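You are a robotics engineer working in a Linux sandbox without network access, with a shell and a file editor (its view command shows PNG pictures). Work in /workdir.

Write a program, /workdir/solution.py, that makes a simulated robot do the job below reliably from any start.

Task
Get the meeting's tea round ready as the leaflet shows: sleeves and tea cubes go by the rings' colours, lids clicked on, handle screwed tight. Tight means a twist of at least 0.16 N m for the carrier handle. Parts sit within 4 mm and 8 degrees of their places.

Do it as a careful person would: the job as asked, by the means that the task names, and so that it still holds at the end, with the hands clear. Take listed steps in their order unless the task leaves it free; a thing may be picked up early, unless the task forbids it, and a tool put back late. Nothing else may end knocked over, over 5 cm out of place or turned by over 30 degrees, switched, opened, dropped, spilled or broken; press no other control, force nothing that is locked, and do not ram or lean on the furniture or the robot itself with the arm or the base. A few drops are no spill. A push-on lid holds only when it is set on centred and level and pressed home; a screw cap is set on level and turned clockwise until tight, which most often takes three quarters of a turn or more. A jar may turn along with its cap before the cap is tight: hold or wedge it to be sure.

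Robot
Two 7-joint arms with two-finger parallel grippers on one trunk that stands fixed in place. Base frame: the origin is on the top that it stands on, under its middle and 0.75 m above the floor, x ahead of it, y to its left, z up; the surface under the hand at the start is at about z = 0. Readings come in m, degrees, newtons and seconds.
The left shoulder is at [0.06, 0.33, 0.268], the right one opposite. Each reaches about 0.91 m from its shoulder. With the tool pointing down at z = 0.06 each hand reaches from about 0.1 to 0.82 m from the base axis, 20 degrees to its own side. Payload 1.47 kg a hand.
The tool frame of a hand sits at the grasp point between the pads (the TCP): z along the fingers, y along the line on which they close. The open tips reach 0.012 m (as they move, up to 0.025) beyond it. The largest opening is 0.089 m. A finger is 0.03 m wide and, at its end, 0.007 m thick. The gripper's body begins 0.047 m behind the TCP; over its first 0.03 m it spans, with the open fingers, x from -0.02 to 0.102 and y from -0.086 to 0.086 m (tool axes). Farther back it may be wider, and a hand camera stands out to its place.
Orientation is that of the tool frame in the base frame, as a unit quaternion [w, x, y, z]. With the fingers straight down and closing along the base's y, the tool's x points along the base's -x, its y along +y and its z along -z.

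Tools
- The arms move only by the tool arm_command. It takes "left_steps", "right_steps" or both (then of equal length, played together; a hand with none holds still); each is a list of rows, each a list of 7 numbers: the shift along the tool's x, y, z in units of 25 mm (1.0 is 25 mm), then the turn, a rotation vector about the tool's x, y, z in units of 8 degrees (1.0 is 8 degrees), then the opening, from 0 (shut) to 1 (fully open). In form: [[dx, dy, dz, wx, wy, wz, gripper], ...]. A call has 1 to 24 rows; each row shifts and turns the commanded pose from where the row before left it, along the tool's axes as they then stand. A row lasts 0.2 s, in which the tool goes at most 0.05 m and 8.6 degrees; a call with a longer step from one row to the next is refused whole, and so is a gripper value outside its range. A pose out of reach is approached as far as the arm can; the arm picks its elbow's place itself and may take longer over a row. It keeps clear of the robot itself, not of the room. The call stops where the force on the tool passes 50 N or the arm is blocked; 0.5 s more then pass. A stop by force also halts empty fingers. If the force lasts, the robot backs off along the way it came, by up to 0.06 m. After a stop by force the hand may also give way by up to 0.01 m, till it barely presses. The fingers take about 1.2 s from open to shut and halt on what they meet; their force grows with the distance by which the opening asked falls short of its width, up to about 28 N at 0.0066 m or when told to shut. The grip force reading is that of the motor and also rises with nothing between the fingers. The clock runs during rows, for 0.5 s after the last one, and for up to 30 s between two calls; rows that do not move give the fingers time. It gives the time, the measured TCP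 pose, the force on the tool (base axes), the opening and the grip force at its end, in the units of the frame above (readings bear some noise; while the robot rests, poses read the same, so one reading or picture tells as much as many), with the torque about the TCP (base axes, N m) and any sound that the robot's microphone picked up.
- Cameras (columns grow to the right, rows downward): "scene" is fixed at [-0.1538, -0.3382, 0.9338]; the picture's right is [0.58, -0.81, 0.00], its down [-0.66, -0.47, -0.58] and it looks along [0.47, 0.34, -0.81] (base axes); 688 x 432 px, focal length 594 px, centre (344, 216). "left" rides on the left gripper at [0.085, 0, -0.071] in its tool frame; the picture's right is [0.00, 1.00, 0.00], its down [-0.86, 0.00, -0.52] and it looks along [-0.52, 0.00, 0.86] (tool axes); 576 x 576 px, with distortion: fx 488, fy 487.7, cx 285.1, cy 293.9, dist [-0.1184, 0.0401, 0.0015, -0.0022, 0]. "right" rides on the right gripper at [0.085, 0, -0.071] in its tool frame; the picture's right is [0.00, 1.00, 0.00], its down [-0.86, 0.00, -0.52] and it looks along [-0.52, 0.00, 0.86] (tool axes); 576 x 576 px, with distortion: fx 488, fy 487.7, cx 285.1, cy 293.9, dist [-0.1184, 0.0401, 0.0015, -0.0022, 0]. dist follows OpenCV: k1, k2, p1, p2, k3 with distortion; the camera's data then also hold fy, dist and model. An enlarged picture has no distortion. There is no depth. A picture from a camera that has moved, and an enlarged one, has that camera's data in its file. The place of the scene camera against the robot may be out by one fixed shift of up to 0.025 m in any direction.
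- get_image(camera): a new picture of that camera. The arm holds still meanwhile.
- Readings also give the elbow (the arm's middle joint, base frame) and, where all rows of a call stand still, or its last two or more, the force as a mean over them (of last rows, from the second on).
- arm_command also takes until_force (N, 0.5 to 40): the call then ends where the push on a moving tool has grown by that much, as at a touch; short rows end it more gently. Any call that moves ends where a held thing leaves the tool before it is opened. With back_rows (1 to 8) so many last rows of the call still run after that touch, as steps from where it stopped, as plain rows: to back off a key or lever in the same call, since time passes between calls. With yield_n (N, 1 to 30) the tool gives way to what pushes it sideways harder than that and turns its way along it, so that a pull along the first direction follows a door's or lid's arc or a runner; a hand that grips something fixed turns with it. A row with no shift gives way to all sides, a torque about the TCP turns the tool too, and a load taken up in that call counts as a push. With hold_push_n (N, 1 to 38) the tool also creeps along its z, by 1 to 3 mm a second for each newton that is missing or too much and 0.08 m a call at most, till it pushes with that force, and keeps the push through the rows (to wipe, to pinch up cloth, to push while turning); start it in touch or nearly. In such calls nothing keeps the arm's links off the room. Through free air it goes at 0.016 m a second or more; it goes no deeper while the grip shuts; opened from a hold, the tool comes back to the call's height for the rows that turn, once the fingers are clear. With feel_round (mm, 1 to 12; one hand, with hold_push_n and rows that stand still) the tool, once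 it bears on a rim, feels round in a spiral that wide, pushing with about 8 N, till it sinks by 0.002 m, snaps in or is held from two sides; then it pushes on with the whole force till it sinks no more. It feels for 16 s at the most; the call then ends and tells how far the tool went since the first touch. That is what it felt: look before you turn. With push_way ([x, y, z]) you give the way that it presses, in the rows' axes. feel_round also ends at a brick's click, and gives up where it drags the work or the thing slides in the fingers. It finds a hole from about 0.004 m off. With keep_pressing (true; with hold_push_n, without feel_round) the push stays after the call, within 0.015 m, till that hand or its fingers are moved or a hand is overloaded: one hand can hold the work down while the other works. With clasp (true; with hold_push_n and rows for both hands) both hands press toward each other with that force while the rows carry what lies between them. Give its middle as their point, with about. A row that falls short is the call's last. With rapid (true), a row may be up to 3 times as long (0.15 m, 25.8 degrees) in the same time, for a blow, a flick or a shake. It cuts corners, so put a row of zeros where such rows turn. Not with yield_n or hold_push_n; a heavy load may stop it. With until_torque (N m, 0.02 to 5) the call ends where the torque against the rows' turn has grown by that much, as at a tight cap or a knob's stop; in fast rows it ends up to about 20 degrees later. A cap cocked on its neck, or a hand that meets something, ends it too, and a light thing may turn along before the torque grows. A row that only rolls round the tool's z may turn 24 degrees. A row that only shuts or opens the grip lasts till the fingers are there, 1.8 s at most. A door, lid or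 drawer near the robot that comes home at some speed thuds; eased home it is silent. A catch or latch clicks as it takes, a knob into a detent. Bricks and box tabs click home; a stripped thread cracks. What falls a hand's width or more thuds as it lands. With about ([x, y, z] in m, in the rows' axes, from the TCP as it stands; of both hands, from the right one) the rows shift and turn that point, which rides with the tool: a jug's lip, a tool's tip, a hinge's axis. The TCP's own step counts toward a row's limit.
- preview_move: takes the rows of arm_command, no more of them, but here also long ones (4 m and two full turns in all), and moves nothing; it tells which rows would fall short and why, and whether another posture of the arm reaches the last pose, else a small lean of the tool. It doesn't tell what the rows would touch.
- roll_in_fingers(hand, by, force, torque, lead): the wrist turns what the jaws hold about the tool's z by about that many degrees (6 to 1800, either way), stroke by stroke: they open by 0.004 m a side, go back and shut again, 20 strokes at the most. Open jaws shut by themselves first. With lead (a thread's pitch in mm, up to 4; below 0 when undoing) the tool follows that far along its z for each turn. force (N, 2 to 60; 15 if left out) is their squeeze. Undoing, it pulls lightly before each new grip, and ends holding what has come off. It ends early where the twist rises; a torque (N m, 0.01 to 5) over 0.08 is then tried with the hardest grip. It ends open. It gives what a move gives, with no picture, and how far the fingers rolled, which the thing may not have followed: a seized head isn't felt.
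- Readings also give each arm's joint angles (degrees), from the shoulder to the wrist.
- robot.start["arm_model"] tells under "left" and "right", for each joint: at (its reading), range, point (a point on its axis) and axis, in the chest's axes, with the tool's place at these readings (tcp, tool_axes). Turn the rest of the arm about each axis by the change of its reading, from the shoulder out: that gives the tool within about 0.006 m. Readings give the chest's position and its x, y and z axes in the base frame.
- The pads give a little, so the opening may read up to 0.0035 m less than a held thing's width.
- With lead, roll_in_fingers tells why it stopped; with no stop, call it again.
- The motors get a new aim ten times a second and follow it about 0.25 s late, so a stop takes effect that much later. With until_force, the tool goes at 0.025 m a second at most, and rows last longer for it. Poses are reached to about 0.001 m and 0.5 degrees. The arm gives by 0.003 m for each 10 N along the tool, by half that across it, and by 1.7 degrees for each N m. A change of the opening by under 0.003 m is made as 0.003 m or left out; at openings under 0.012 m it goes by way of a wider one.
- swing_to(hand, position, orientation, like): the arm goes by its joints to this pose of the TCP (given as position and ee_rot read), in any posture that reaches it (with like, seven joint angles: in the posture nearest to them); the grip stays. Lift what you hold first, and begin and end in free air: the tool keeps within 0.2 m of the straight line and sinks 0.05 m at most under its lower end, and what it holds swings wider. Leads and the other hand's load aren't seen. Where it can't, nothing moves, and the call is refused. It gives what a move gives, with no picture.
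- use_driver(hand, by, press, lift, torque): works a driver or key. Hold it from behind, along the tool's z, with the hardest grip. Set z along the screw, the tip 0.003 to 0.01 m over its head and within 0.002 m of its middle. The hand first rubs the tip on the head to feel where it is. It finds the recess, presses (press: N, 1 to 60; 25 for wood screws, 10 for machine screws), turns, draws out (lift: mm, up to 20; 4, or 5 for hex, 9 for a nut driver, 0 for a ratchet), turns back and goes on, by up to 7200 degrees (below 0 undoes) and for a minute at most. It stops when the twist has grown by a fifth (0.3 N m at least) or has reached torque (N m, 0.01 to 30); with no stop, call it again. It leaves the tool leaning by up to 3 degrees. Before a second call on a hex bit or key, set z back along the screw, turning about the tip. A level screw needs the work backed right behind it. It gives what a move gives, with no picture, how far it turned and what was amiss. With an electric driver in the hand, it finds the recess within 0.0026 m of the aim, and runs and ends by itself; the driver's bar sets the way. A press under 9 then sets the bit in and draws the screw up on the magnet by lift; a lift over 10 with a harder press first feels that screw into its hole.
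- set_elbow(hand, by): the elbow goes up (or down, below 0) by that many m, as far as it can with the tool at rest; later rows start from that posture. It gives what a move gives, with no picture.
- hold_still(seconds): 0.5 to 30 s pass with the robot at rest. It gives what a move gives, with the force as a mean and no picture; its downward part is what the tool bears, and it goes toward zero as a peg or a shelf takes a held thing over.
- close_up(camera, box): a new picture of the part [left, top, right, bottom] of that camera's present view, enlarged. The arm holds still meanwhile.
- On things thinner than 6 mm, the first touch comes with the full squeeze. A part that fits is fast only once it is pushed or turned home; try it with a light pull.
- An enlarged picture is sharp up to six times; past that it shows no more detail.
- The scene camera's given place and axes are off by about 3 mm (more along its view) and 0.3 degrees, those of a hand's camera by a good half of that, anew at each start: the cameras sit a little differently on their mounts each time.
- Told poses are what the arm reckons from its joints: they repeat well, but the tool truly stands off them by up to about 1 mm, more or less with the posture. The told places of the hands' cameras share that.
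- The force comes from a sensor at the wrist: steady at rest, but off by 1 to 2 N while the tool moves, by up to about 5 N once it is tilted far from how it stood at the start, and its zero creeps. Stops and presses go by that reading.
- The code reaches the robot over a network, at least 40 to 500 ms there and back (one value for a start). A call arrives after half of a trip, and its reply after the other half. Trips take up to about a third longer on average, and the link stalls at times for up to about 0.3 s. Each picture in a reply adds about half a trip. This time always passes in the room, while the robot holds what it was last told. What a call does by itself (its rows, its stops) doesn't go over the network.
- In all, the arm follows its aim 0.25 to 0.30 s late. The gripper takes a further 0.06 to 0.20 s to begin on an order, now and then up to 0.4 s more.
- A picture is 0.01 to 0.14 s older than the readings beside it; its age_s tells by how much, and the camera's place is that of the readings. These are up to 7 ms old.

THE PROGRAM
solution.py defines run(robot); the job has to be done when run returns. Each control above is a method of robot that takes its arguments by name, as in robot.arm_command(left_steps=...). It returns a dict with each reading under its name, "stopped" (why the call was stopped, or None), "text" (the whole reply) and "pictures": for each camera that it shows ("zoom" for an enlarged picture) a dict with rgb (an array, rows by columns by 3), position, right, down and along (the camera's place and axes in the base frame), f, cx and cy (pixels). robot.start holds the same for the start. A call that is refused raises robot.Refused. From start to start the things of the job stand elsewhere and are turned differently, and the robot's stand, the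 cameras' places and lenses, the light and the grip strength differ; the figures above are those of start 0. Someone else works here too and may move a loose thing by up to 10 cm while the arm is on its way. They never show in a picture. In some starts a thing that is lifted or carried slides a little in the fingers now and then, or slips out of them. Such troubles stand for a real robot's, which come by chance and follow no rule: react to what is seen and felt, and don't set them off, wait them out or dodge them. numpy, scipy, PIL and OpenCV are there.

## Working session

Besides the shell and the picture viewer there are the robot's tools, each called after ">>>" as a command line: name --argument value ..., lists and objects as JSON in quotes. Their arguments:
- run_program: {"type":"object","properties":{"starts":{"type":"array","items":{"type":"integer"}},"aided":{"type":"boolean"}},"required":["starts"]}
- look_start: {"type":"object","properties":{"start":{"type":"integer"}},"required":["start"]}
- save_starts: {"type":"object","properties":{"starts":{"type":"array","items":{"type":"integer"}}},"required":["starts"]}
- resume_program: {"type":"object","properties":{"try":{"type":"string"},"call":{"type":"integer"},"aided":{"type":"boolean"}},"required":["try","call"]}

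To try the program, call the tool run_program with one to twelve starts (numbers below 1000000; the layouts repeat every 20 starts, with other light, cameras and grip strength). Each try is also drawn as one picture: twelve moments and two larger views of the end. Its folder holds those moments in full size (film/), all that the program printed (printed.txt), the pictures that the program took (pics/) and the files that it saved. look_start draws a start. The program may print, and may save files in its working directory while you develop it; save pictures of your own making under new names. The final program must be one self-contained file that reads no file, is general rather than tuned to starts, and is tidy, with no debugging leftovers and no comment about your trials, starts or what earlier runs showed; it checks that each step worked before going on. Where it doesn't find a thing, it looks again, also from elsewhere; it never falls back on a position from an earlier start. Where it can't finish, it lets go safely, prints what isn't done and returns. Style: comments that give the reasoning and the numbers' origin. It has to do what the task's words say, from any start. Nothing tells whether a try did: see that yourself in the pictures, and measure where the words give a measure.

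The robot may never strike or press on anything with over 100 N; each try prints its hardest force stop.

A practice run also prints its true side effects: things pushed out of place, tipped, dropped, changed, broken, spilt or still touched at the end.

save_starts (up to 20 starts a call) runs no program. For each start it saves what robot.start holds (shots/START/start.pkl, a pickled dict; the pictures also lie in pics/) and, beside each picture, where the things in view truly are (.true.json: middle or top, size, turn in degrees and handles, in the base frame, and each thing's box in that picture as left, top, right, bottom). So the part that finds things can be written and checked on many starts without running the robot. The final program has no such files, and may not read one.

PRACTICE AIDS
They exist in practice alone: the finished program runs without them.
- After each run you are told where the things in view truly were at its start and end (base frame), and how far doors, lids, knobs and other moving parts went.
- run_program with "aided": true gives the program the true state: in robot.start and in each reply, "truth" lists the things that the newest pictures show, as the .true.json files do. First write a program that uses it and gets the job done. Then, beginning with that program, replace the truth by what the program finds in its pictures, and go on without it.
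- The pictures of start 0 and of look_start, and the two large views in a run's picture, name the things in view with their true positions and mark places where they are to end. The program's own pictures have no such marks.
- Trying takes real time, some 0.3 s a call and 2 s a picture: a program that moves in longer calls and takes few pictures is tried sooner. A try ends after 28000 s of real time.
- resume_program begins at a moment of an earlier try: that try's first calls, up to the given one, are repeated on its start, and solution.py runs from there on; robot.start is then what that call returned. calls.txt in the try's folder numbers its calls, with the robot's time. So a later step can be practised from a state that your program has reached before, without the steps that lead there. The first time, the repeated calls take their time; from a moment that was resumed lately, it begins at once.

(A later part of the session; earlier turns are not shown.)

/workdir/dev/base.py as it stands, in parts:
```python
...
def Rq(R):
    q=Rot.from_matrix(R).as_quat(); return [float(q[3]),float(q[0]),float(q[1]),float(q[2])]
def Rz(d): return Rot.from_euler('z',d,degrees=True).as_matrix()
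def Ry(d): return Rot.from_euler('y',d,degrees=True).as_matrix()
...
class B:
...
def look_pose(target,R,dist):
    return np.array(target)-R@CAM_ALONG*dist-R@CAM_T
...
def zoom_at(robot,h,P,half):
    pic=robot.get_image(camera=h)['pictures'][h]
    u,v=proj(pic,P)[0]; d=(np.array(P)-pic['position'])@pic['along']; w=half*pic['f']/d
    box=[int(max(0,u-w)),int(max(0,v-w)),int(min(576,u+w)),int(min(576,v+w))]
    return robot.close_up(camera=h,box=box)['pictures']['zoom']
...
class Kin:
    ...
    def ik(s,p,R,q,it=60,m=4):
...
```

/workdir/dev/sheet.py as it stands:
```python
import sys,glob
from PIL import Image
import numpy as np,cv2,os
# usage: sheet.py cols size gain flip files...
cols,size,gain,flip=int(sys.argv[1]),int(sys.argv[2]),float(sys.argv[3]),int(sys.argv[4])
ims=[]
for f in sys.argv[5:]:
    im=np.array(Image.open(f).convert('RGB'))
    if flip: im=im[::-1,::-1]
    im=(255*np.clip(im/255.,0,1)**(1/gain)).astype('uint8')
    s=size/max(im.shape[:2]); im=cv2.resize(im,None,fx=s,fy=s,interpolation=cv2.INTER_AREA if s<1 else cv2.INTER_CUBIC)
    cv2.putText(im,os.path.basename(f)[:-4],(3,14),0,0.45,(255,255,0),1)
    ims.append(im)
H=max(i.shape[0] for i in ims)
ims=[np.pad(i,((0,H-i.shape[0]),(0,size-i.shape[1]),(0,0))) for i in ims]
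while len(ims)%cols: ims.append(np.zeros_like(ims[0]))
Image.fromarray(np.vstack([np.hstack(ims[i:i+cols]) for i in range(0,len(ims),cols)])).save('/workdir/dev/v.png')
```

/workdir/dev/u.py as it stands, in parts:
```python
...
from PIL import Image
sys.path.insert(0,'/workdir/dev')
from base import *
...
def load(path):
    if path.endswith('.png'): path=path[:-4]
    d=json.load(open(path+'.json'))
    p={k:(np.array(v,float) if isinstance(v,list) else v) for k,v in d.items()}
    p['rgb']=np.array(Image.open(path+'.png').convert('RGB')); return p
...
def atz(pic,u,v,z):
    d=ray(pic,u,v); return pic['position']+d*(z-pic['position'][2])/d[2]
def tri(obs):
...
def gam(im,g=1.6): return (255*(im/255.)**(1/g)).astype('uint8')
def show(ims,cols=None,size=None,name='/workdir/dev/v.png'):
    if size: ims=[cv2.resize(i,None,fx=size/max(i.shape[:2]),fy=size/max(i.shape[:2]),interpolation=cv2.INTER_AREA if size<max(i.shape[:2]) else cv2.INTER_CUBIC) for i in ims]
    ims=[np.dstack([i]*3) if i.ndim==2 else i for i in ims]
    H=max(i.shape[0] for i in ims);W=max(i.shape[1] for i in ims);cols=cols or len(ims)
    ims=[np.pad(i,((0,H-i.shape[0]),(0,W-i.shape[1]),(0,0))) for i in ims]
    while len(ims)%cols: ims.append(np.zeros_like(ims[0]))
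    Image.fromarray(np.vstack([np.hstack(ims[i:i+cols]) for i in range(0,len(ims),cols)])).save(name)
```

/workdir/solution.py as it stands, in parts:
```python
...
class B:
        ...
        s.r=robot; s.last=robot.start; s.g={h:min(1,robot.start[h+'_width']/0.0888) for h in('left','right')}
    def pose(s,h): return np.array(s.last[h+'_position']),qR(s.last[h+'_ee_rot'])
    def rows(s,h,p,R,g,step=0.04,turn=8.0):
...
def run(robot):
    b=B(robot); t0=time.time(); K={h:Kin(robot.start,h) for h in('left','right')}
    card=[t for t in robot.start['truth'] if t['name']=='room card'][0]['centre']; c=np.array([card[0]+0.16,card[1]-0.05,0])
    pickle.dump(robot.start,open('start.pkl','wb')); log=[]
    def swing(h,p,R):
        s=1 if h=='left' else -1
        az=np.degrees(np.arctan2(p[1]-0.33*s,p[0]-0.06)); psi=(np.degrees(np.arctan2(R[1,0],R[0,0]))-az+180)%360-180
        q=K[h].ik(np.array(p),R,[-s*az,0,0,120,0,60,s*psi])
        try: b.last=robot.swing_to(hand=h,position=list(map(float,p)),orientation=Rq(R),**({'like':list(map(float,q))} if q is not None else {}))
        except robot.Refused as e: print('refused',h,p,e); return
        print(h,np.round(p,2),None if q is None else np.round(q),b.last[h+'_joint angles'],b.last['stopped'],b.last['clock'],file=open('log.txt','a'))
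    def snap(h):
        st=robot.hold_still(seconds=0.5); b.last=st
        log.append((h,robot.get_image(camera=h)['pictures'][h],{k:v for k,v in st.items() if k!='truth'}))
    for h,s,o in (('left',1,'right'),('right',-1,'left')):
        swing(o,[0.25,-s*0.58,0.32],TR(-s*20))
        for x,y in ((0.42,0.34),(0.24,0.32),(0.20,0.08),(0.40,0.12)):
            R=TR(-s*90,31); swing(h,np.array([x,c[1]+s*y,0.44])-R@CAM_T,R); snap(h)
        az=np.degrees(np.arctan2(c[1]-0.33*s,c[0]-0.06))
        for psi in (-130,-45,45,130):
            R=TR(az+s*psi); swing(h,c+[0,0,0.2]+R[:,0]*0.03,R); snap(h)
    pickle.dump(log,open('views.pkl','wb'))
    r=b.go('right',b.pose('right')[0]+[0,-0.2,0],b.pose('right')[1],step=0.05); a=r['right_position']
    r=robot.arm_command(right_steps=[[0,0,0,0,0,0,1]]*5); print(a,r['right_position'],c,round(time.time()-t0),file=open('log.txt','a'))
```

```bash
cd /workdir
mkdir -p src; cat > src/a_geometry.py <<'E'
"""Get the tea round ready as the leaflet shows.

The leaflet's steps: the sleeves go into the wells of their colour, a cup into each sleeve, a tea
cube of the ring's colour into each cup, a lid onto each cup, the room card into the slot, and the
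handle onto the stud.

Everything is found with the hand cameras, by fitting the known outline of a part to the edges in
a picture. Lengths are in metres and angles in degrees; a pose is a 4 x 4 matrix in the base frame.
The sizes of the parts and of the gripper were measured in enlarged pictures.
"""
import itertools

import cv2
import numpy as np
from scipy.optimize import least_squares
from scipy.spatial.transform import Rotation

MM = 0.001
X, Y, Z = np.eye(3)


# ------------------------------------------------------------------------------------ geometry

def unit(v):
    v = np.asarray(v, float)
    return v / np.maximum(np.linalg.norm(v, axis=-1, keepdims=True), 1e-12)


def length(v):
    return float(np.linalg.norm(v))


def wrap(angle, period=360.0):
    return (angle + period / 2) % period - period / 2


def heading(v):
    return float(np.degrees(np.arctan2(v[1], v[0])))


def angle_between(a, b):
    return float(np.degrees(np.arccos(np.clip(unit(a) @ unit(b), -1, 1))))


def from_rotvec(radians):
    return cv2.Rodrigues(np.asarray(radians, float))[0]


def rotvec(R):
    return Rotation.from_matrix(R).as_rotvec()


def turn(axis, degrees):
    return from_rotvec(unit(axis) * np.radians(degrees))


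def turn_onto(a, b):
    """The shortest turn that takes direction a to direction b."""
    axis = np.cross(a, b)
    if length(axis) < 1e-9:
        axis = np.cross(a, X if abs(a[0]) < 0.9 else Y)
    return turn(axis, angle_between(a, b))


def pose(p=(0, 0, 0), R=np.eye(3)):
    T = np.eye(4)
    T[:3, :3], T[:3, 3] = R, p
    return T


def inverse(T):
    return pose(-T[:3, :3].T @ T[:3, 3], T[:3, :3].T)


def apply(T, points):
    return np.asarray(points, float) @ T[:3, :3].T + T[:3, 3]


def shifted(T, by):
    return pose(T[:3, 3] + by, T[:3, :3])


def turned(T, R, about):
    """The pose T after the turn R (base axes) about the point `about`."""
    return pose(about + R @ (T[:3, 3] - about), R @ T[:3, :3])


def tilt(T):
    return angle_between(T[:3, 2], Z)


E
cat > src/b_shapes.py <<'E'
# -------------------------------------------------------------------------------------- shapes
# A shape tells, in its own frame, which edges an eye sees on it (points with their tangents) and
# which points it hides from that eye. `skin` is a cloud of points on it, for clearance checks.

def circle(radius, height, count):
    a = (np.arange(count) + 0.5) * 2 * np.pi / count
    out = np.stack([np.cos(a), np.sin(a), 0 * a], 1)
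    return radius * out + height * Z, np.cross(Z, out)


class Round:
    """A turned shape about z. The outline is a list of (radius, height) in mm.

    creases: the corners of the outline that show as edges. walls: the pieces of the outline whose
    flanks show as edges. bead: (radius, height, thickness / 2) of a rolled rim.
    """

    def __init__(self, outline, creases, walls, bead=None):
        self.outline = np.array(outline, float) * MM
        self.creases, self.walls = creases, walls
        self.bead = None if bead is None else np.array(bead) * MM
        self.radius, self.height = self.outline.max(0)
        self.middle = Z * self.height / 2
        rings = [a + (b - a) * s for a, b in zip(self.outline, self.outline[1:])
                 for s in np.arange(0, 1, 1 / np.ceil(length(b - a) / (8 * MM)))]
        self.skin = np.vstack([circle(r, h, 1 + int(r / (1.2 * MM)))[0] for r, h in rings])

    def edges(self, eye):
        parts = [circle(*self.outline[i], 64) for i in self.creases]
        for i in self.walls:
            (r0, h0), (r1, h1) = self.outline[i:i + 2]
            # A cone's flank lies where its surface normal is square to the line of sight.
            cosine = (r0 + (r1 - r0) / (h1 - h0) * (eye[2] - h0)) / max(length(eye[:2]), 1e-9)
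            if abs(cosine) < 1:
                for side in (-1, 1):
                    out = turn(Z, heading(eye) + side * np.degrees(np.arccos(cosine))) @ X
                    a, b = r0 * out + h0 * Z, r1 * out + h1 * Z
                    s = np.linspace(0.1, 0.9, 3 + int(abs(h1 - h0) / (2.5 * MM)))[:, None]
                    parts.append((a + s * (b - a), np.tile(unit(b - a), (len(s), 1))))
        points, tangents = (np.vstack(p) for p in zip(*parts))
        seen = ~self.hides(points, eye)
        parts = [(points[seen], tangents[seen])]
        if self.bead is not None:
            core, along = circle(*self.bead[:2], 64)
            across = unit(np.cross(along, eye - core)) * self.bead[2]
            seen = ~self.hides(core + 4 * MM * unit(eye - core), eye)
            parts += [((core + side * across)[seen], along[seen]) for side in (-1, 1)]
        return tuple(np.vstack(p) for p in zip(*parts))

    def hides(self, points, eye):
        way = unit(eye - points)
        start = points + 1.5 * MM * way
        hidden = np.zeros(len(points), bool)
        with np.errstate(all="ignore"):
            for (r0, h0), (r1, h1) in zip(self.outline, self.outline[1:]):
                if h0 == h1:
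                    t = (h0 - start[:, 2]) / way[:, 2]
                    r = np.hypot(*(start[:, :2] + t[:, None] * way[:, :2]).T)
                    hidden |= (t > 0) & (r > min(r0, r1)) & (r < max(r0, r1))
                    continue
                slope = (r1 - r0) / (h1 - h0)
                r = r0 + slope * (start[:, 2] - h0)
                a = (way[:, :2] ** 2).sum(1) - (slope * way[:, 2]) ** 2
                b = (start[:, :2] * way[:, :2]).sum(1) - r * slope * way[:, 2]
                root = np.sqrt(b * b - a * ((start[:, :2] ** 2).sum(1) - r * r))
                for t in ((-b - root) / a, (-b + root) / a):
                    h = start[:, 2] + t * way[:, 2]
                    hidden |= (t > 0) & (h > min(h0, h1)) & (h < max(h0, h1))
        return hidden


class Block:
    """A box between the corners low and high (mm). Its edges are its outline as the eye sees it,
    each running so that the box lies on the same side of it."""

    def __init__(self, low, high):
        self.low, self.high = np.array(low) * MM, np.array(high) * MM
        self.middle = (self.low + self.high) / 2
        self.corners = np.array(list(itertools.product(*zip(self.low, self.high))))
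        steps = [np.linspace(a, b, 2 + int((b - a) / (8 * MM))) for a, b in zip(self.low, self.high)]
        grid = np.array(list(itertools.product(*steps)))
        self.skin = grid[(np.isclose(grid, self.low) | np.isclose(grid, self.high)).any(1)]

    def edges(self, eye):
        half = (self.high - self.low) / 2
        points, tangents = [], []
        for k in range(3):
            i, j = (k + 1) % 3, (k + 2) % 3
            for si, sj in itertools.product((-1, 1), repeat=2):
                if (si * (eye - self.middle)[i] > half[i]) == (sj * (eye - self.middle)[j] > half[j]):
                    continue
                out = si * half[i] * np.eye(3)[i] + sj * half[j] * np.eye(3)[j]
                along = np.eye(3)[k]
                along = along * np.sign(np.cross(along, self.middle + out - eye) @ out)
                for s in np.linspace(-0.8, 0.8, 12 if half[k] > 5 * MM else 4):
                    points.append(self.middle + out + s * half[k] * along)
                    tangents.append(along)
        return np.array(points), np.array(tangents)

    def hides(self, points, eye):
        with np.errstate(all="ignore"):
            t = (np.array([self.low, self.high])[:, None] - points) / (eye - points)
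        enter, leave = t.min(0).max(1), t.max(0).min(1)
        return (enter < leave) & (leave > 0) & (enter < 1)

    def distance(self, points):
        """How far the points lie outside the box; below zero inside."""
        over = np.maximum(self.low - points, points - self.high)
        return np.linalg.norm(np.maximum(over, 0), axis=-1) + np.minimum(over.max(-1), 0)


class Carrier:
    """The carrier. Its origin is the foot of the stud, and the card's slot lies toward -x."""

    WELLS = [np.array([x, y, 0]) * 48 * MM for x in (-1, 1) for y in (-1, 1)]
    RING = 30.5 * MM, 36.5 * MM
    BODY = Block((-108, -96, -26), (96, 96, 0))
    SOCKET = Block((-106, -32, 0), (-95, 32, 13))
    STUD = Block((-4, -4, 0), (4, 4, 15))
    middle = np.zeros(3)
    skin = np.vstack([BODY.skin[BODY.skin[:, 2] > -20 * MM], SOCKET.skin, STUD.skin])

    def edges(self, eye):
        rings = [circle(r, 0, 48) for r in self.RING]
        points = np.vstack([well + p for well in self.WELLS for p, _ in rings])
        tangents = np.vstack([t for _ in self.WELLS for _, t in rings])
        seen = ~self.SOCKET.hides(points, eye) & ~self.STUD.hides(points, eye)
        return points[seen], tangents[seen]

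    def hides(self, points, eye):
        return self.BODY.hides(points + 1.5 * MM * unit(eye - points), eye)


SLEEVE = Round([(26.2, 0), (30, 28), (28, 28), (24.2, 0), (26.2, 0)], creases=[0, 1, 2, 3], walls=[0])
CUP = Round([(0, 0), (22, 0), (29, 57), (31, 58), (29.7, 60), (28.3, 58), (21.5, 3), (0, 3)],
            creases=[1], walls=[1], bead=(29.7, 58.6, 1.4))
LID = Round([(0, 0), (33.5, 0), (33.5, 5), (32.3, 6.5), (27, 6.5), (25.7, 17), (23, 17), (22.4, 14), (0, 14)],
            creases=[1, 2, 5, 6, 7], walls=[4])
HANDLE = Round([(0, 0), (13, 0), (13, 14), (8, 14), (8, 92), (15, 98), (15, 118), (10, 124), (0, 124)],
               creases=[1, 2, 4, 7], walls=[1, 3, 4, 5, 6])
CUBE = Block((-12, -12, -12), (12, 12, 12))
CARD = Block((-2, -28, 0), (2, 28, 46))
HOLDER = Block((-6.5, -32, 0), (6.5, 32, 12))
CARRIER = Carrier()

MAT_TOP, CARRIER_TOP = 8 * MM, 34 * MM


def tip_reach(opening):
    """How far the finger tips stand beyond the TCP: they swing on links 55 mm long, from 25 mm
    when nearly shut to 12 mm when open."""
    return float(np.sqrt(0.055 ** 2 - (opening / 2 - 0.009) ** 2) - 0.030)


def finger_blocks(opening, margin=0.0):
    """The fingers in the tool frame: pad, backing strip, knuckle and the links that flare out."""
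    w, tip, m = opening / 2 / MM, tip_reach(opening) / MM, margin / MM
    parts = [(15.5, w, w + 7, tip - 38, tip), (8, w + 7, w + 13, tip - 39, tip - 7),
             (14, w + 2, w + 19, tip - 52, tip - 38), (8, w + 15, w + 30, tip - 66, tip - 46),
             (8, w + 25, min(w + 50, 86), -85, tip - 56)]
    return [Block((-x - m, min(s * y0, s * y1) - m, z0 - m), (x + m, max(s * y0, s * y1) + m, z1 + m))
            for x, y0, y1, z0, z1 in parts for s in (-1, 1)]


E
cat > src/c_view.py <<'E'
# ------------------------------------------------------------------------- pictures and fitting

class View:
    """One picture of a hand camera, with where it was taken from."""

    def __init__(self, picture, tool, opening, mount=np.eye(4), gains=np.ones(3)):
        axes = np.array([picture["right"], picture["down"], picture["along"]], float).T
        self.told = pose(picture["position"], Rotation.from_matrix(axes).as_matrix())
        self.tool, self.opening = tool, opening
        self.focal = np.array([picture["f"], picture.get("fy", picture["f"])], float)
        # The told centre counts from the picture's corner, array indices from a pixel's middle.
        self.centre = np.array([picture["cx"], picture["cy"]]) - 0.5
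        self.lens = np.array(picture.get("dist", np.zeros(5)), float)
        self.raw = np.asarray(picture["rgb"], np.float32)
        self.fingers = finger_blocks(opening, margin=1.5 * MM)
        self.adjust(mount, gains)

    def adjust(self, mount, gains):
        """Apply the camera's calibration: how it sits on its mount, and its colour cast."""
        self.T = self.told @ mount
        self.eye = self.T[:3, 3]
        self.rgb = cv2.GaussianBlur(self.raw * np.float32(gains), (0, 0), 0.8)
        # The square root evens out the contrast of edges in bright and in dark places.
        self.tone = np.sqrt(self.rgb / max(float(np.median(self.rgb)), 20.0))
        self.layers = {}

    def project(self, points):
        local = apply(inverse(self.T), points)
        x, y = np.moveaxis(np.clip(local[..., :2] / np.maximum(local[..., 2:], 1e-3), -1.5, 1.5), -1, 0)
        k1, k2, p1, p2, k3 = self.lens
        r2 = x * x + y * y
        bend = 1 + r2 * (k1 + r2 * (k2 + r2 * k3))
        return np.stack([x * bend + 2 * p1 * x * y + p2 * (r2 + 2 * x * x),
                         y * bend + p1 * (r2 + 2 * y * y) + 2 * p2 * x * y], -1) * self.focal + self.centre

    def rays(self, pixels):
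        flat = ((np.reshape(pixels, (-1, 1, 2)) - self.centre) / self.focal).astype(float)
        flat = cv2.undistortPoints(flat, np.eye(3), self.lens)[:, 0]
        return unit(np.c_[flat, np.ones(len(flat))]) @ self.T[:3, :3].T

    def at_height(self, pixels, height):
        rays = self.rays(pixels)
        return self.eye + rays * ((height - self.eye[2]) / np.minimum(rays[:, 2], -1e-3))[:, None]

    def pixel_size(self, point):
        return length(point - self.eye) / self.focal[0]

    def sees(self, points, others=()):
        """Which points lie in the picture, with no finger and none of the others in front."""
        pixels = self.project(points)
        seen = ((pixels > 3) & (pixels < np.array(self.rgb.shape[1::-1]) - 4)).all(1)
        for shape, T in [(block, self.tool) for block in self.fingers] + list(others):
            back = inverse(T)
            seen &= ~shape.hides(apply(back, points), apply(back, self.eye))
        return seen

    def sample(self, image, pixels):
        pixels = np.asarray(pixels, np.float32)
        grid = pixels.reshape(len(pixels), -1, 2)
        values = cv2.remap(image, grid, None, cv2.INTER_LINEAR, borderMode=cv2.BORDER_REPLICATE)
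        return values.reshape(*pixels.shape[:-1], -1)

    def tint(self, colour):
        """How strongly each pixel leans toward the colour, whatever its brightness."""
        if colour not in self.layers:
            lean = self.rgb @ np.float32(TINTS[colour])
            self.layers[colour] = lean / (self.rgb.sum(2) + 12)
        return self.layers[colour]


TINTS = {"red": (1, -1, 0), "green": (-1, 1, 0), "blue": (-1, 0, 1), "yellow": (0, 1, -1), "orange": (1, 0, -1)}

# A step of this much a pixel in View.tone counts as a clear edge; the grain stays under half of it.
CLEAR_EDGE = 0.012


def match_edges(view, shape, T, reach, others=(), colour=None):
    """Pair the shape's edges with those in the picture, up to `reach` pixels to either side.

    Gives the points (shape's frame), their edges' normals in the picture, the pixels where the
    edges were found, and how clear each is (0 to 1). With a colour, only a step from that colour
    inside to less of it outside counts, which keeps printed labels from being taken for edges.
    """
    local, tangents = shape.edges(apply(inverse(T), view.eye))
    points = apply(T, local)
    seen = view.sees(points, others)
    local, points, tangents = local[seen], points[seen], tangents[seen] @ T[:3, :3].T
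    if len(local) == 0:
        return local, np.zeros((0, 2)), np.zeros((0, 2)), np.zeros(0)
    pixels = view.project(points)
    along = unit(view.project(points + 0.1 * MM * tangents) - pixels)
    normals = np.stack([along[:, 1], -along[:, 0]], 1)
    steps = np.arange(-np.ceil(reach) - 2, np.ceil(reach) + 2.01, 0.5)
    line = pixels[:, None] + steps[:, None] * normals[:, None]
    image = view.tone if colour is None else view.tint(colour)
    profile = sum(view.sample(image, line + k * along[:, None]) for k in (-2, -1, 0, 1, 2)) / 5
    slope = profile[:, 2:] - profile[:, :-2]
    slope = np.sqrt((slope ** 2).mean(2)) if colour is None else np.maximum(-slope[..., 0], 0)
    before, here, after, steps = slope[:, :-2], slope[:, 1:-1], slope[:, 2:], steps[2:-2]
    peaks = (here >= before) & (here > after)
    merit = peaks * np.sqrt(np.minimum(here, 4 * CLEAR_EDGE)) * np.exp(-(steps / reach) ** 2)
    pick = np.arange(len(local)), merit.argmax(1)
    bend = np.minimum(before[pick] - 2 * here[pick] + after[pick], -1e-9)
    offset = steps[pick[1]] + np.clip(0.25 * (before[pick] - after[pick]) / bend, -0.5, 0.5)
    clear = peaks[pick] * np.clip(2 * here[pick] / CLEAR_EDGE - 0.6, 0, 1)
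    return local, normals, pixels + offset[:, None] * normals, clear


def misses(view, T, match):
    local, normals, found, _ = match
    return ((view.project(apply(T, local)) - found) * normals).sum(1)


def support(views, shape, T, others=(), colour=None):
    """The share of the shape's visible edges that the pictures bear out, and how many there are."""
    borne = count = 0
    for view in views:
        slack = max(1.2, 0.5 * MM / view.pixel_size(T[:3, 3]))
        match = match_edges(view, shape, T, 2 * slack, others, colour)
        if len(match[0]):
            borne += (match[3] * (np.abs(misses(view, T, match)) < slack)).sum()
            count += len(match[0])
    return borne / max(count, 1), count


def fit(views, shape, T, reach=4 * MM, others=(), colour=None, give=(20 * MM, 20 * MM, 20 * MM, 30, 30, 30)):
    """Move the shape from the pose T until its edges lie on those in the pictures.

    `give` tells how far it is expected to shift along and turn about the base axes, which settles
    what the pictures leave open.
    """
    stiffness = 1 / np.r_[give[:3], np.radians(give[3:])]
    moved = np.zeros(6)
    for share in (1, 1, 0.7, 0.5, 0.35, 0.25, 0, 0):
        rows, errors, weights, scales = [], [], [], []
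        middle = apply(T, shape.middle)
        for view in views:
            pixels = max(share * reach / view.pixel_size(middle), 2.0)
            match = match_edges(view, shape, T, pixels, others, colour)
            if len(match[0]) == 0:
                continue
            points = apply(T, match[0])
            here = view.project(points)
            pull = np.stack([((view.project(points + 0.01 * MM * axis) - here) * match[1]).sum(1)
                             for axis in (X, Y, Z)], 1) / (0.01 * MM)
            rows.append(np.c_[pull, np.cross(points - middle, pull)])
            errors.append(((here - match[2]) * match[1]).sum(1))
            weights.append(match[3])
            scales.append(np.full(len(points), 0.35 * pixels))
        if not rows:
            break
        J, e, w, scale = np.vstack(rows), np.hstack(errors), np.hstack(weights), np.hstack(scales)
        step = np.zeros(6)
        for _ in range(4):
            # Neighbouring points err alike, so each counts as if it were off by two pixels.
            robust = w / (1 + ((e + J @ step) / scale) ** 2) / 4
            step = -np.linalg.solve(J.T @ (robust[:, None] * J) + np.diag(stiffness ** 2),
                                    J.T @ (robust * e) + stiffness ** 2 * moved)
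        moved += step
        T = shifted(turned(T, from_rotvec(step[3:]), middle), step[:3])
    return T


def calibrate(views, carrier):
    """From pictures of the carrier taken all round: how the camera sits on its mount, and where
    the carrier stands as this arm reckons. Both are solved together, as the rings stay put."""
    matches = [match_edges(view, CARRIER, fit([view], CARRIER, carrier), 2.0) for view in views]

    def solution(x):
        return (pose(x[:3] * MM, from_rotvec(np.radians(x[3:6]))),
                pose(carrier[:3, 3] + x[6:9] * MM, from_rotvec(np.radians(x[9:])) @ carrier[:3, :3]))

    def residuals(x):
        mount, T = solution(x)
        for view in views:
            view.T = view.told @ mount
        # What each may be off by (mm and degrees): the mount as the robot's data tell, the carrier
        # freely on the mat but hardly in height or tilt.
        leeway = np.array([2, 2, 2, 0.3, 0.3, 0.3, 20, 20, 0.3, 0.2, 0.2, 10])
        return np.hstack([m[3] * misses(view, T, m) / 2 for view, m in zip(views, matches)] + [x / leeway])

    return solution(least_squares(residuals, np.zeros(12), loss="soft_l1", f_scale=1.0).x)


E
cat > dev/v.py <<'E'
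import sys,glob,pickle,json,time
import numpy as np,cv2
from PIL import Image
np.set_printoptions(precision=4,suppress=True,linewidth=170)
exec(''.join(open(f).read() for f in sorted(glob.glob('/workdir/src/[a-z]_*.py'))))
sys.path.insert(0,'/workdir/dev')
from u import load,show,gam
def toolpose(st,h):
    q=st[h+'_ee_rot']; return pose(st[h+'_position'],Rotation.from_quat([*q[1:],q[0]]).as_matrix())
CAMT=pose([0.085,0,-0.071],np.array([[0,1,0],[-0.856,0,-0.517],[-0.517,0,0.856]]).T)
def view_of(path,opening=0.0888,**k):
    p=load(path); T=pose(p['position'],np.array([p['right'],p['down'],p['along']]).T)
    return View(p,T@inverse(CAMT),opening,**k)
def truth(s): return json.load(open(f'/workdir/shots/{s%20}/pics/000_scene.true.json'))['things']
def true_carrier(s):
    c=[t for t in truth(s) if t['name']=='room card'][0]['centre']; return pose([c[0]+.16,c[1]-.05,.034])
SURV=[7,2,3,4,5,9,10,11,14,15,16,17,19]
def survey(s):
    log=pickle.load(open(glob.glob(f'/workdir/runs/00[78]_start{s}/views.pkl')[0],'rb'))
    V=[View(p,toolpose(st,h),st[h+'_width']) for h,p,st in log]
    return {'left':(V[:4],V[4:8]),'right':(V[8:12],V[12:])}
def draw(view,items,scale=1,g=1.5,others=(),crop=None):
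    im=cv2.resize(gam(np.clip(view.raw,0,255),g),None,fx=scale,fy=scale,interpolation=cv2.INTER_CUBIC)
    for it in items:
        shape,T=it[:2]
        P=apply(T,shape.edges(apply(inverse(T),view.eye))[0]); P=P[view.sees(P,others)]
        for u in (view.project(P)+.5)*scale-.5: cv2.circle(im,(int(round(u[0]*16)),int(round(u[1]*16))),14,it[2] if len(it)>2 else (255,0,255),-1,cv2.LINE_AA,4)
    if crop is not None:
        c=view.project(crop[0]); r=crop[1]/view.pixel_size(crop[0])*scale
        im=cv2.getRectSubPix(im,(int(2*r),int(2*r)),tuple(map(float,c*scale)))
    return im
E
cat > dev/c1.py <<'E'
from v import *
M={}
for s in SURV:
    S=survey(s)
    for h in S:
        t=time.time(); cal=S[h][1]; mount,T=calibrate(cal,true_carrier(s)); M[s,h]=mount
        for v in cal: v.adjust(mount,np.ones(3))
        res=[(fit([v],CARRIER,T)[:3,3]-T[:3,3])*1000 for v in cal]
        print(s,h[0],'mount',np.round(mount[:3,3]*1000,1),np.round(np.degrees(rotvec(mount[:3,:3])),2),'car',np.round((T-true_carrier(s))[:3,3]*1000,1),np.round(np.degrees(rotvec(T[:3,:3])),2),'res',np.round(np.abs(res).max(0),2),'sup %.2f'%support(cal,CARRIER,T)[0],'%.1fs'%(time.time()-t))
pickle.dump(M,open('/workdir/dev/mounts.pkl','wb'))
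E
python3 dev/c1.py
```

```text
7 l mount [ 0.5 -2.2  1.5] [-0.12 -0.01 -0.03] car [0.3 0.1 0. ] [0.02 0.01 0.08] res [0.07 0.08 0.13] sup 0.99 0.4s
7 r mount [0.2 0.7 0.5] [-0.18  0.21  0.1 ] car [-0.3 -0.4 -0. ] [-0.09  0.05  0.26] res [0.05 0.1  0.12] sup 0.97 0.3s
2 l mount [-0.6  0.2  1.3] [-0.07  0.02  0.02] car [0.1 0.1 0. ] [-0.11  0.06  0.06] res [0.12 0.14 0.21] sup 0.99 0.3s
2 r mount [-0.1 -4.2  0.5] [-0.16 -0.07 -0.03] car [-0.6 -0.2  0. ] [-0.09 -0.43 -0.01] res [0.2  0.09 0.54] sup 0.83 0.3s
3 l mount [-0.1  0.5 -4. ] [-0.09 -0.29 -0.11] car [-0.3  0.4 -0. ] [ 0.03 -0.05 -0.01] res [0.18 0.12 0.26] sup 0.96 0.3s
3 r mount [ 0.5 -0.4 -2. ] [0.02 0.1  0.07] car [-0.  0. -0.] [ 0.02 -0.12 -0.01] res [0.16 0.24 0.24] sup 0.91 0.3s
4 l mount [ 0.7  0.7 -2.5] [-0.03 -0.11 -0.13] car [-1.4 -0.1 -0. ] [ 0.08  0.14 -0.09] res [0.11 0.22 0.44] sup 0.92 0.3s
4 r mount [-0.3 -0.9  1.1] [-0.02 -0.15 -0.08] car [-1.1  0.2  0. ] [-0.06  0.13  0.13] res [0.14 0.1  0.29] sup 0.94 0.3s
5 l mount [-0.  -1.4  2.3] [0.09 0.07 0.03] car [-0.3  0.3  0. ] [0.02 0.03 0.17] res [0.12 0.07 0.25] sup 0.98 0.3s
5 r mount [-1.8 -1.8  3. ] [-0.08 -0.03  0.07] car [-0.3 -0.2  0. ] [-0.05 -0.03  0.05] res [0.16 0.22 0.27] sup 0.94 0.3s
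9 l mount [ 0.  -0.5 -0.6] [-0.02 -0.04  0.02] car [-0.3  0.1  0. ] [-0.    0.02  0.06] res [0.19 0.06 0.14] sup 0.98 0.3s
9 r mount [ 2.1 -1.  -0.9] [-0.05 -0.02 -0.03] car [-0.3  0.6  0. ] [0.08 0.09 0.03] res [0.18 0.17 0.2 ] sup 0.97 0.3s
10 l mount [ 2.1 -1.8  0.3] [-0.15 -0.02 -0.08] car [-0. -0.  0.] [-0.05 -0.01 -0.12] res [0.1  0.14 0.2 ] sup 0.99 0.3s
10 r mount [-0.  -1.4 -0.1] [ 0.03 -0.01 -0.  ] car [-0.3 -0.2  0. ] [-0.05  0.03 -0.09] res [0.07 0.2  0.08] sup 0.98 0.3s
11 l mount [ 1.5 -0.4  4.5] [ 0.03  0.05 -0.01] car [0.5 0.4 0. ] [ 0.08 -0.06 -0.07] res [0.16 0.16 0.39] sup 0.90 0.4s
11 r mount [-0.  -2.2  2.3] [0.05 0.05 0.01] car [0.7 1.4 0. ] [ 0.13 -0.11 -0.14] res [0.09 0.2  0.26] sup 0.95 0.3s
14 l mount [1.5 0.  2.4] [-0.02 -0.03 -0.06] car [-0.4 -0.4  0. ] [-0.07 -0.01 -0.09] res [0.06 0.12 0.29] sup 0.93 0.3s
14 r mount [-0.2 -0.7  4.1] [-0.   -0.03  0.07] car [ 0.1 -0.5  0. ] [-0.03 -0.02 -0.23] res [0.22 0.22 0.13] sup 0.98 0.3s
15 l mount [-0.8 -0.1 -3.7] [ 0.07 -0.03  0.01] car [-1.2  0.4 -0. ] [ 0.06  0.26 -0.06] res [0.24 0.15 0.18] sup 0.97 0.3s
15 r mount [ 1.2 -0.4  3.3] [-0.11  0.01 -0.03] car [-0.5 -0.4  0. ] [-0.09  0.05  0.05] res [0.17 0.2  0.17] sup 0.88 0.3s
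16 l mount [ 1.1 -0.5  2.2] [-0.07  0.13 -0.01] car [ 0.  -0.8  0. ] [-0.04  0.07  0.06] res [0.07 0.18 0.19] sup 0.97 0.3s
16 r mount [ 0.3 -2.5  1.5] [0.07 0.06 0.01] car [ 0.3 -0.8  0. ] [-0.1   0.02 -0.01] res [0.18 0.15 0.29] sup 0.92 0.3s
17 l mount [-0.5 -1.4 -0.8] [-0.04  0.08  0.08] car [ 1.   0.3 -0. ] [-0.   -0.1   0.12] res [0.05 0.1  0.16] sup 0.92 0.3s
17 r mount [ 0.6 -0.3  1.3] [ 0.02  0.   -0.05] car [0.4 0.  0. ] [-0.05 -0.14  0.04] res [0.07 0.16 0.5 ] sup 0.87 0.3s
19 l mount [ 0.1 -0.4  3.1] [ 0.13 -0.08 -0.05] car [-0.4  0.   0. ] [ 0.07 -0.01 -0.04] res [0.12 0.15 0.2 ] sup 0.96 0.3s
19 r mount [-0.  -1.2  3. ] [-0.08  0.09  0.06] car [-0.7  0.1  0. ] [ 0.08  0.04 -0.05] res [0.05 0.13 0.24] sup 0.98 0.3s
```

```bash
cd /workdir
cat > dev/c2.py <<'E'
from v import *
M=pickle.load(open('/workdir/dev/mounts.pkl','rb'))
Zs=sorted(glob.glob('/workdir/runs/005_start9/pics/*zoom.png'))
V=[view_of(z,mount=M[9,'left' if i<9 else 'right']) for i,z in enumerate(Zs)]
def rep(n,T,vs,sh): print(n,T[:3,3]*1000,np.round(tilt(T),1),support(vs,sh,T))
lock=(.02,.02,.02,.01,.01,.01)
s=fit([V[5]],SLEEVE,pose([.357,.21,.008]),2*MM,give=lock); rep('sleeve',s,[V[5]],SLEEVE)
c=fit([V[6]],CUP,pose([.357,.305,.008]),2*MM,give=lock); rep('cup',c,[V[6]],CUP)
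l=fit(V[7:9],LID,pose([.357,.4,.008]),1*MM,give=lock); rep('lid',l,V[7:9],LID)
a=np.array([.2607,-.0591,.0257]);b=np.array([.2066,-.0065,.027]);ax=unit(b-a)
h=fit(V[9:11],HANDLE,pose(a-ax*.014-[0,0,.003],turn_onto(Z,ax)),4*MM); rep('handle',h,V[9:11],HANDLE)
k=pose([.222,.1,.008])
ims=[draw(V[5],[(SLEEVE,s)]),draw(V[6],[(CUP,c)]),draw(V[7],[(LID,l)]),draw(V[9],[(HANDLE,h)]),draw(V[10],[(HANDLE,h)]),draw(V[4],[(CARD,k),(HOLDER,k,(0,255,0))])]
show([i[::-1,::-1] for i in ims],3)
pickle.dump((s,c,l,h),open('/workdir/dev/t.pkl','wb'))
E
python3 dev/c2.py
```

```text
sleeve [356.7604 210.1896   6.2245] 0.0 (np.float32(1.0), 206)
cup [356.8289 304.9128   5.8123] 0.0 (np.float32(0.7691139), 204)
lid [356.8087 400.0137   6.9164] 0.0 (np.float32(0.48046798), 507)
handle [268.85   -67.4411  22.6174] 87.6 (np.float32(0.5661147), 541)
```

View /workdir/dev/v.png

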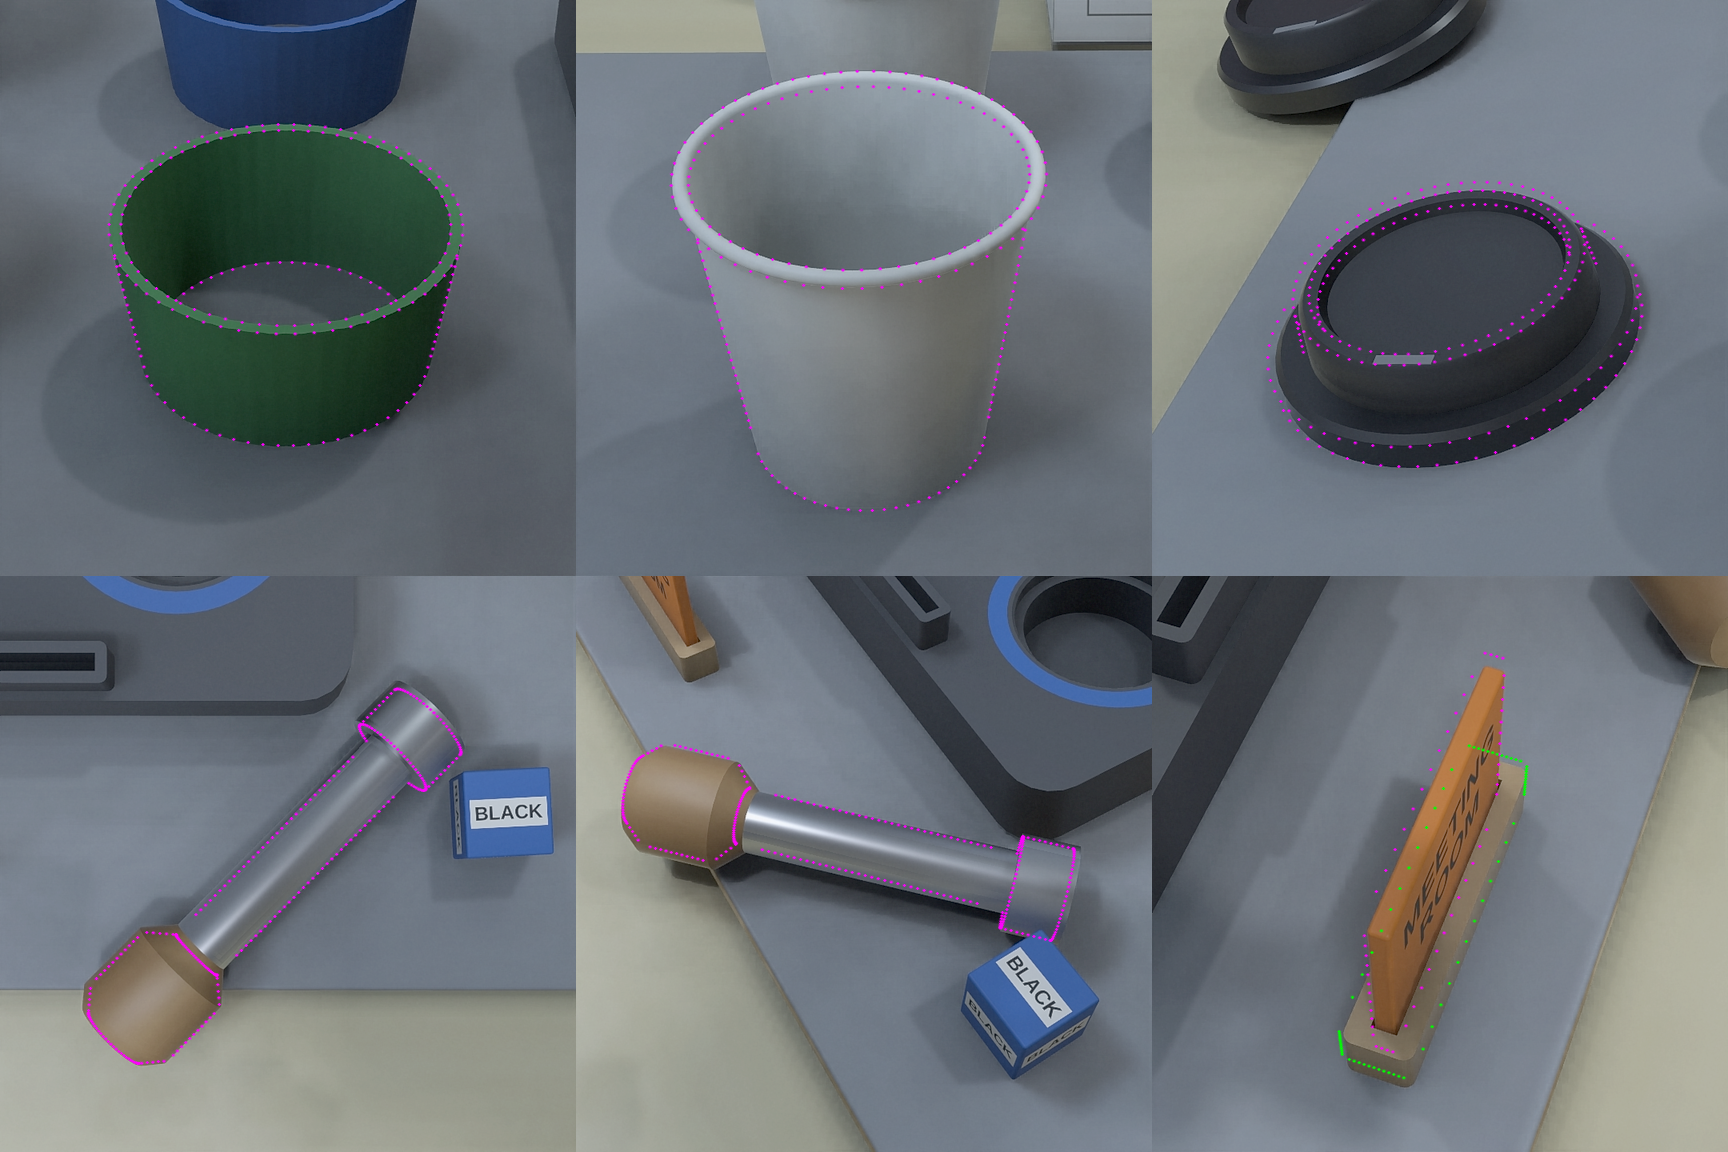

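```bash
cd /workdir; cat dev/base.py > solution.py; cat >> solution.py <<'E'
D0=np.diag([1.,-1,-1])
def TR(yaw,pitch=0): return Rz(yaw)@D0@Ry(pitch)
def run(robot):
    b=B(robot); K={h:Kin(robot.start,h) for h in('left','right')}; log=[]
    def swing(h,p,R):
        s=1 if h=='left' else -1
        az=np.degrees(np.arctan2(p[1]-0.33*s,p[0]-0.06)); psi=(np.degrees(np.arctan2(R[1,0],R[0,0]))-az+180)%360-180
        q=K[h].ik(np.array(p),R,[-s*az,0,0,120,0,60,s*psi])
        try: b.last=robot.swing_to(hand=h,position=list(map(float,p)),orientation=Rq(R),**({'like':list(map(float,q))} if q is not None else {})); return True
        except robot.Refused as e: print('refused',h,np.round(p,2))
    def views(h,name,P,half,ways,d=0.29):
        for yaw,pitch in ways:
            R=TR(yaw,pitch); p=look_pose(P,R,d)
            if p[2]<0.19: p=look_pose(P,R,d+(0.19-p[2])/-(R@CAM_ALONG)[2])
            if swing(h,p,R):
                st=robot.hold_still(seconds=0.5); log.append((name,h,zoom_at(robot,h,P,half),{k:v for k,v in st.items() if k!='truth'}))
    swing('right',[0.25,-0.58,0.32],TR(-20))
    views('left','lid',[.357,.4,.016],0.045,[(-90,31),(-90,-20),(0,-15),(90,-20)])
    views('left','cup',[.452,.305,.04],0.05,[(-90,31),(-90,-20),(90,-20),(130,-10)])
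    views('left','sleeve',[.452,.21,.022],0.045,[(-90,31),(-90,-15),(130,-10)])
    views('left','slot',[.2815,.05,.045],0.045,[(-90,31),(-90,0),(90,0),(0,0)])
    views('left','stud',[.382,.05,.042],0.025,[(-90,31),(-90,-20),(90,-20)])
    views('left','card',[.222,.1,.03],0.045,[(-90,31),(0,-15),(90,-10),(40,-15)])
    views('left','well',[.334,.098,.025],0.04,[(-90,31),(90,0)])
    swing('left',[0.25,0.58,0.32],TR(20))
    views('right','handle',[.222,0,.07],0.07,[(90,31),(-90,-25),(0,-25),(-50,-25)],0.33)
    pickle.dump(log,open('zooms.pkl','wb'))
E
```

```text
(no output)
```

>>> run_program --starts '[7]' --aided true

```text
start 7: the program ran to its end; ended at 180 s after 114 calls; force stops 0; side effects: none; picture: runs/009_start7/film.png
truly, at the start (base frame, m): green cup sleeve middle [0.361, 0.237, 0.022], turned -59.0 degrees; small tea cup middle [0.452, 0.305, 0.038], turned -90.0 degrees; green tea cube middle [0.231, -0.2, 0.02], turned -152.0 degrees; red cup sleeve middle [0.452, -0.11, 0.022], turned -90.0 degrees; small tea cup middle [0.247, -0.297, 0.038], turned 175.0 degrees; red tea cube middle [0.286, 0.243, 0.02], turned 139.0 degrees; yellow cup sleeve middle [0.362, -0.165, 0.022], turned 106.0 degrees; small tea cup middle [0.178, 0.365, 0.035], turned -98.0 degrees; yellow tea cube middle [0.262, 0.351, 0.02], turned -143.0 degrees; blue cup sleeve middle [0.452, 0.21, 0.022], turned -90.0 degrees; small tea cup middle [0.18, -0.12, 0.036], turned 105.0 degrees; blue tea cube middle [0.272, -0.154, 0.02], turned 163.0 degrees; room card middle [0.222, 0.1, 0.031], turned -90.0 degrees; cup lid middle [0.513, 0.419, 0.015], turned -122.0 degrees; cup lid middle [0.509, -0.358, 0.013], turned -160.0 degrees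; cup lid middle [0.357, 0.4, 0.017], turned -90.0 degrees
truly, at the end (base frame, m): green cup sleeve middle [0.361, 0.237, 0.022], turned -59.0 degrees; small tea cup middle [0.452, 0.305, 0.038], turned -90.0 degrees; green tea cube middle [0.231, -0.2, 0.02], turned -152.0 degrees; red cup sleeve middle [0.452, -0.11, 0.022], turned -90.0 degrees; small tea cup middle [0.247, -0.297, 0.038], turned 175.0 degrees; red tea cube middle [0.286, 0.243, 0.02], turned 139.0 degrees; yellow cup sleeve middle [0.362, -0.165, 0.022], turned 106.0 degrees; small tea cup middle [0.178, 0.365, 0.035], turned -98.0 degrees; yellow tea cube middle [0.262, 0.351, 0.02], turned -143.0 degrees; blue cup sleeve middle [0.452, 0.21, 0.022], turned -90.0 degrees; small tea cup middle [0.18, -0.12, 0.036], turned 105.0 degrees; blue tea cube middle [0.272, -0.154, 0.02], turned 163.0 degrees; room card middle [0.222, 0.1, 0.031], turned -90.0 degrees; cup lid middle [0.513, 0.419, 0.015], turned -122.0 degrees; cup lid middle [0.509, -0.358, 0.013], turned -160.0 degrees; cup lid middle [0.357, 0.4, 0.017], turned -90.0 degrees
```

```bash
cd /workdir
cat > dev/c3.py <<'E'
from v import *
M=pickle.load(open('/workdir/dev/mounts.pkl','rb'))
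G={}
for n,h,p,st in pickle.load(open('/workdir/runs/009_start7/zooms.pkl','rb')): G.setdefault(n,[]).append(View(p,toolpose(st,h),st[h+'_width'],M[7,h]))
def cost(vs,sh,T,reach,colour=None):
    c=[]
    for v in vs:
        m=match_edges(v,sh,T,reach,(),colour); c.append(m[3]*np.exp(-(misses(v,T,m)/(reach/2))**2))
    return np.hstack(c).mean()
def tune(name,make,x,T,free,colour=None):
    vs=G[name]; x=np.r_[np.array(x,float),0,0]; 
    def f(x,r): return cost(vs,make(*x[:-2]),shifted(T,[x[-2]*MM,x[-1]*MM,0]),r,colour)
    for step,r in ((.8,8),(.4,5),(.2,3),(.1,2.5)):
        best=f(x,r)
        for it in range(4):
            ch=False
            for i in range(len(x)):
                if i<len(x)-2 and i not in free: continue
                for d in (step,-step):
                    y=x.copy();y[i]+=d;c=f(y,r)
                    if c>best: best,x,ch=c,y,True;break
            if not ch: break
    print(name,np.round(x,2),'%.2f'%best); return make(*x[:-2]),shifted(T,[x[-2]*MM,x[-1]*MM,0])
if __name__=='__main__':
    o={}
    o['sleeve']=tune('sleeve',lambda a,b,c,d,h,z:Round([(a,z),(b,h),(c,h),(d,z),(a,z)],[0,1,2,3],[0]),[26.2,29.8,27.8,24.2,28,0],pose([.452,.21,.008]),range(6))
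    o['cup']=tune('cup',lambda a,b,r,h,t,z:Round([(0,z),(a,z),(b,57),(31,58),(29.7,60),(28.3,58),(21.5,3),(0,3)],[1],[1],(r,h,t)),[22,28.5,29.6,58.7,1.3,0],pose([.452,.305,.008]),range(6))
    o['lid']=tune('lid',lambda a,h1,b,h2,c,d,h3,e,f,h4,z:Round([(0,z),(a,z),(a,h1),(b,h2),(c,h2),(d,h3),(e,h3),(f,h4),(0,h4)],[1,2,3,5,6,7],[4]),[32.5,5.5,31.2,7,26.6,24.6,17,21.6,21.2,14.3,0],pose([.357,.4,.008]),range(11))
    o['handle']=tune('handle',lambda a,h1,b,h2,c,h3,h4,d,h5:Round([(0,0),(a,0),(a,h1),(b,h1),(b,h2),(c,h3),(c,h4),(d,h5),(0,h5)],[1,2,4,7],[1,3,4,5,6]),[13.5,14,9,93,16,99,119,11,125],pose([.222,0,.008]),range(9))
    o['card']=tune('card',lambda a,b,h:Block((-a,-b,11),(a,b,h)),[2,28,44],pose([.222,.1,.008]),range(3),'orange')
    ims=[draw(G[n][i],[o[n]])[::-1,::-1] for n,i in (('cup',1),('lid',1),('handle',1),('card',1))]+[gam(G[n][i].raw)[::-1,::-1] for n,i in (('stud',1),('well',1))]
    show(ims,3,500)
E
python3 dev/c3.py
```

```text
sleeve [27.3 28.8 28.8 23.4 27.1 -0.8  0.4  0.4] 0.42
cup [22.2 29.2 29.6 57.3  0.9 -1.6  0.4  0.1] 0.51
lid [32.8  4.1 31.4  8.  27.5 24.5 15.2 21.9 21.9 15.2 -1.6  0.4 -0.2] 0.49
handle [ 11.8  16.    7.8  93.4  17.7 100.4 120.   13.3 126.6  -1.6   1.1] 0.36
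card [ 1.8 27.9 43.3  0.   0. ] 0.60<string>:116: RuntimeWarning: divide by zero encountered in scalar divide
```

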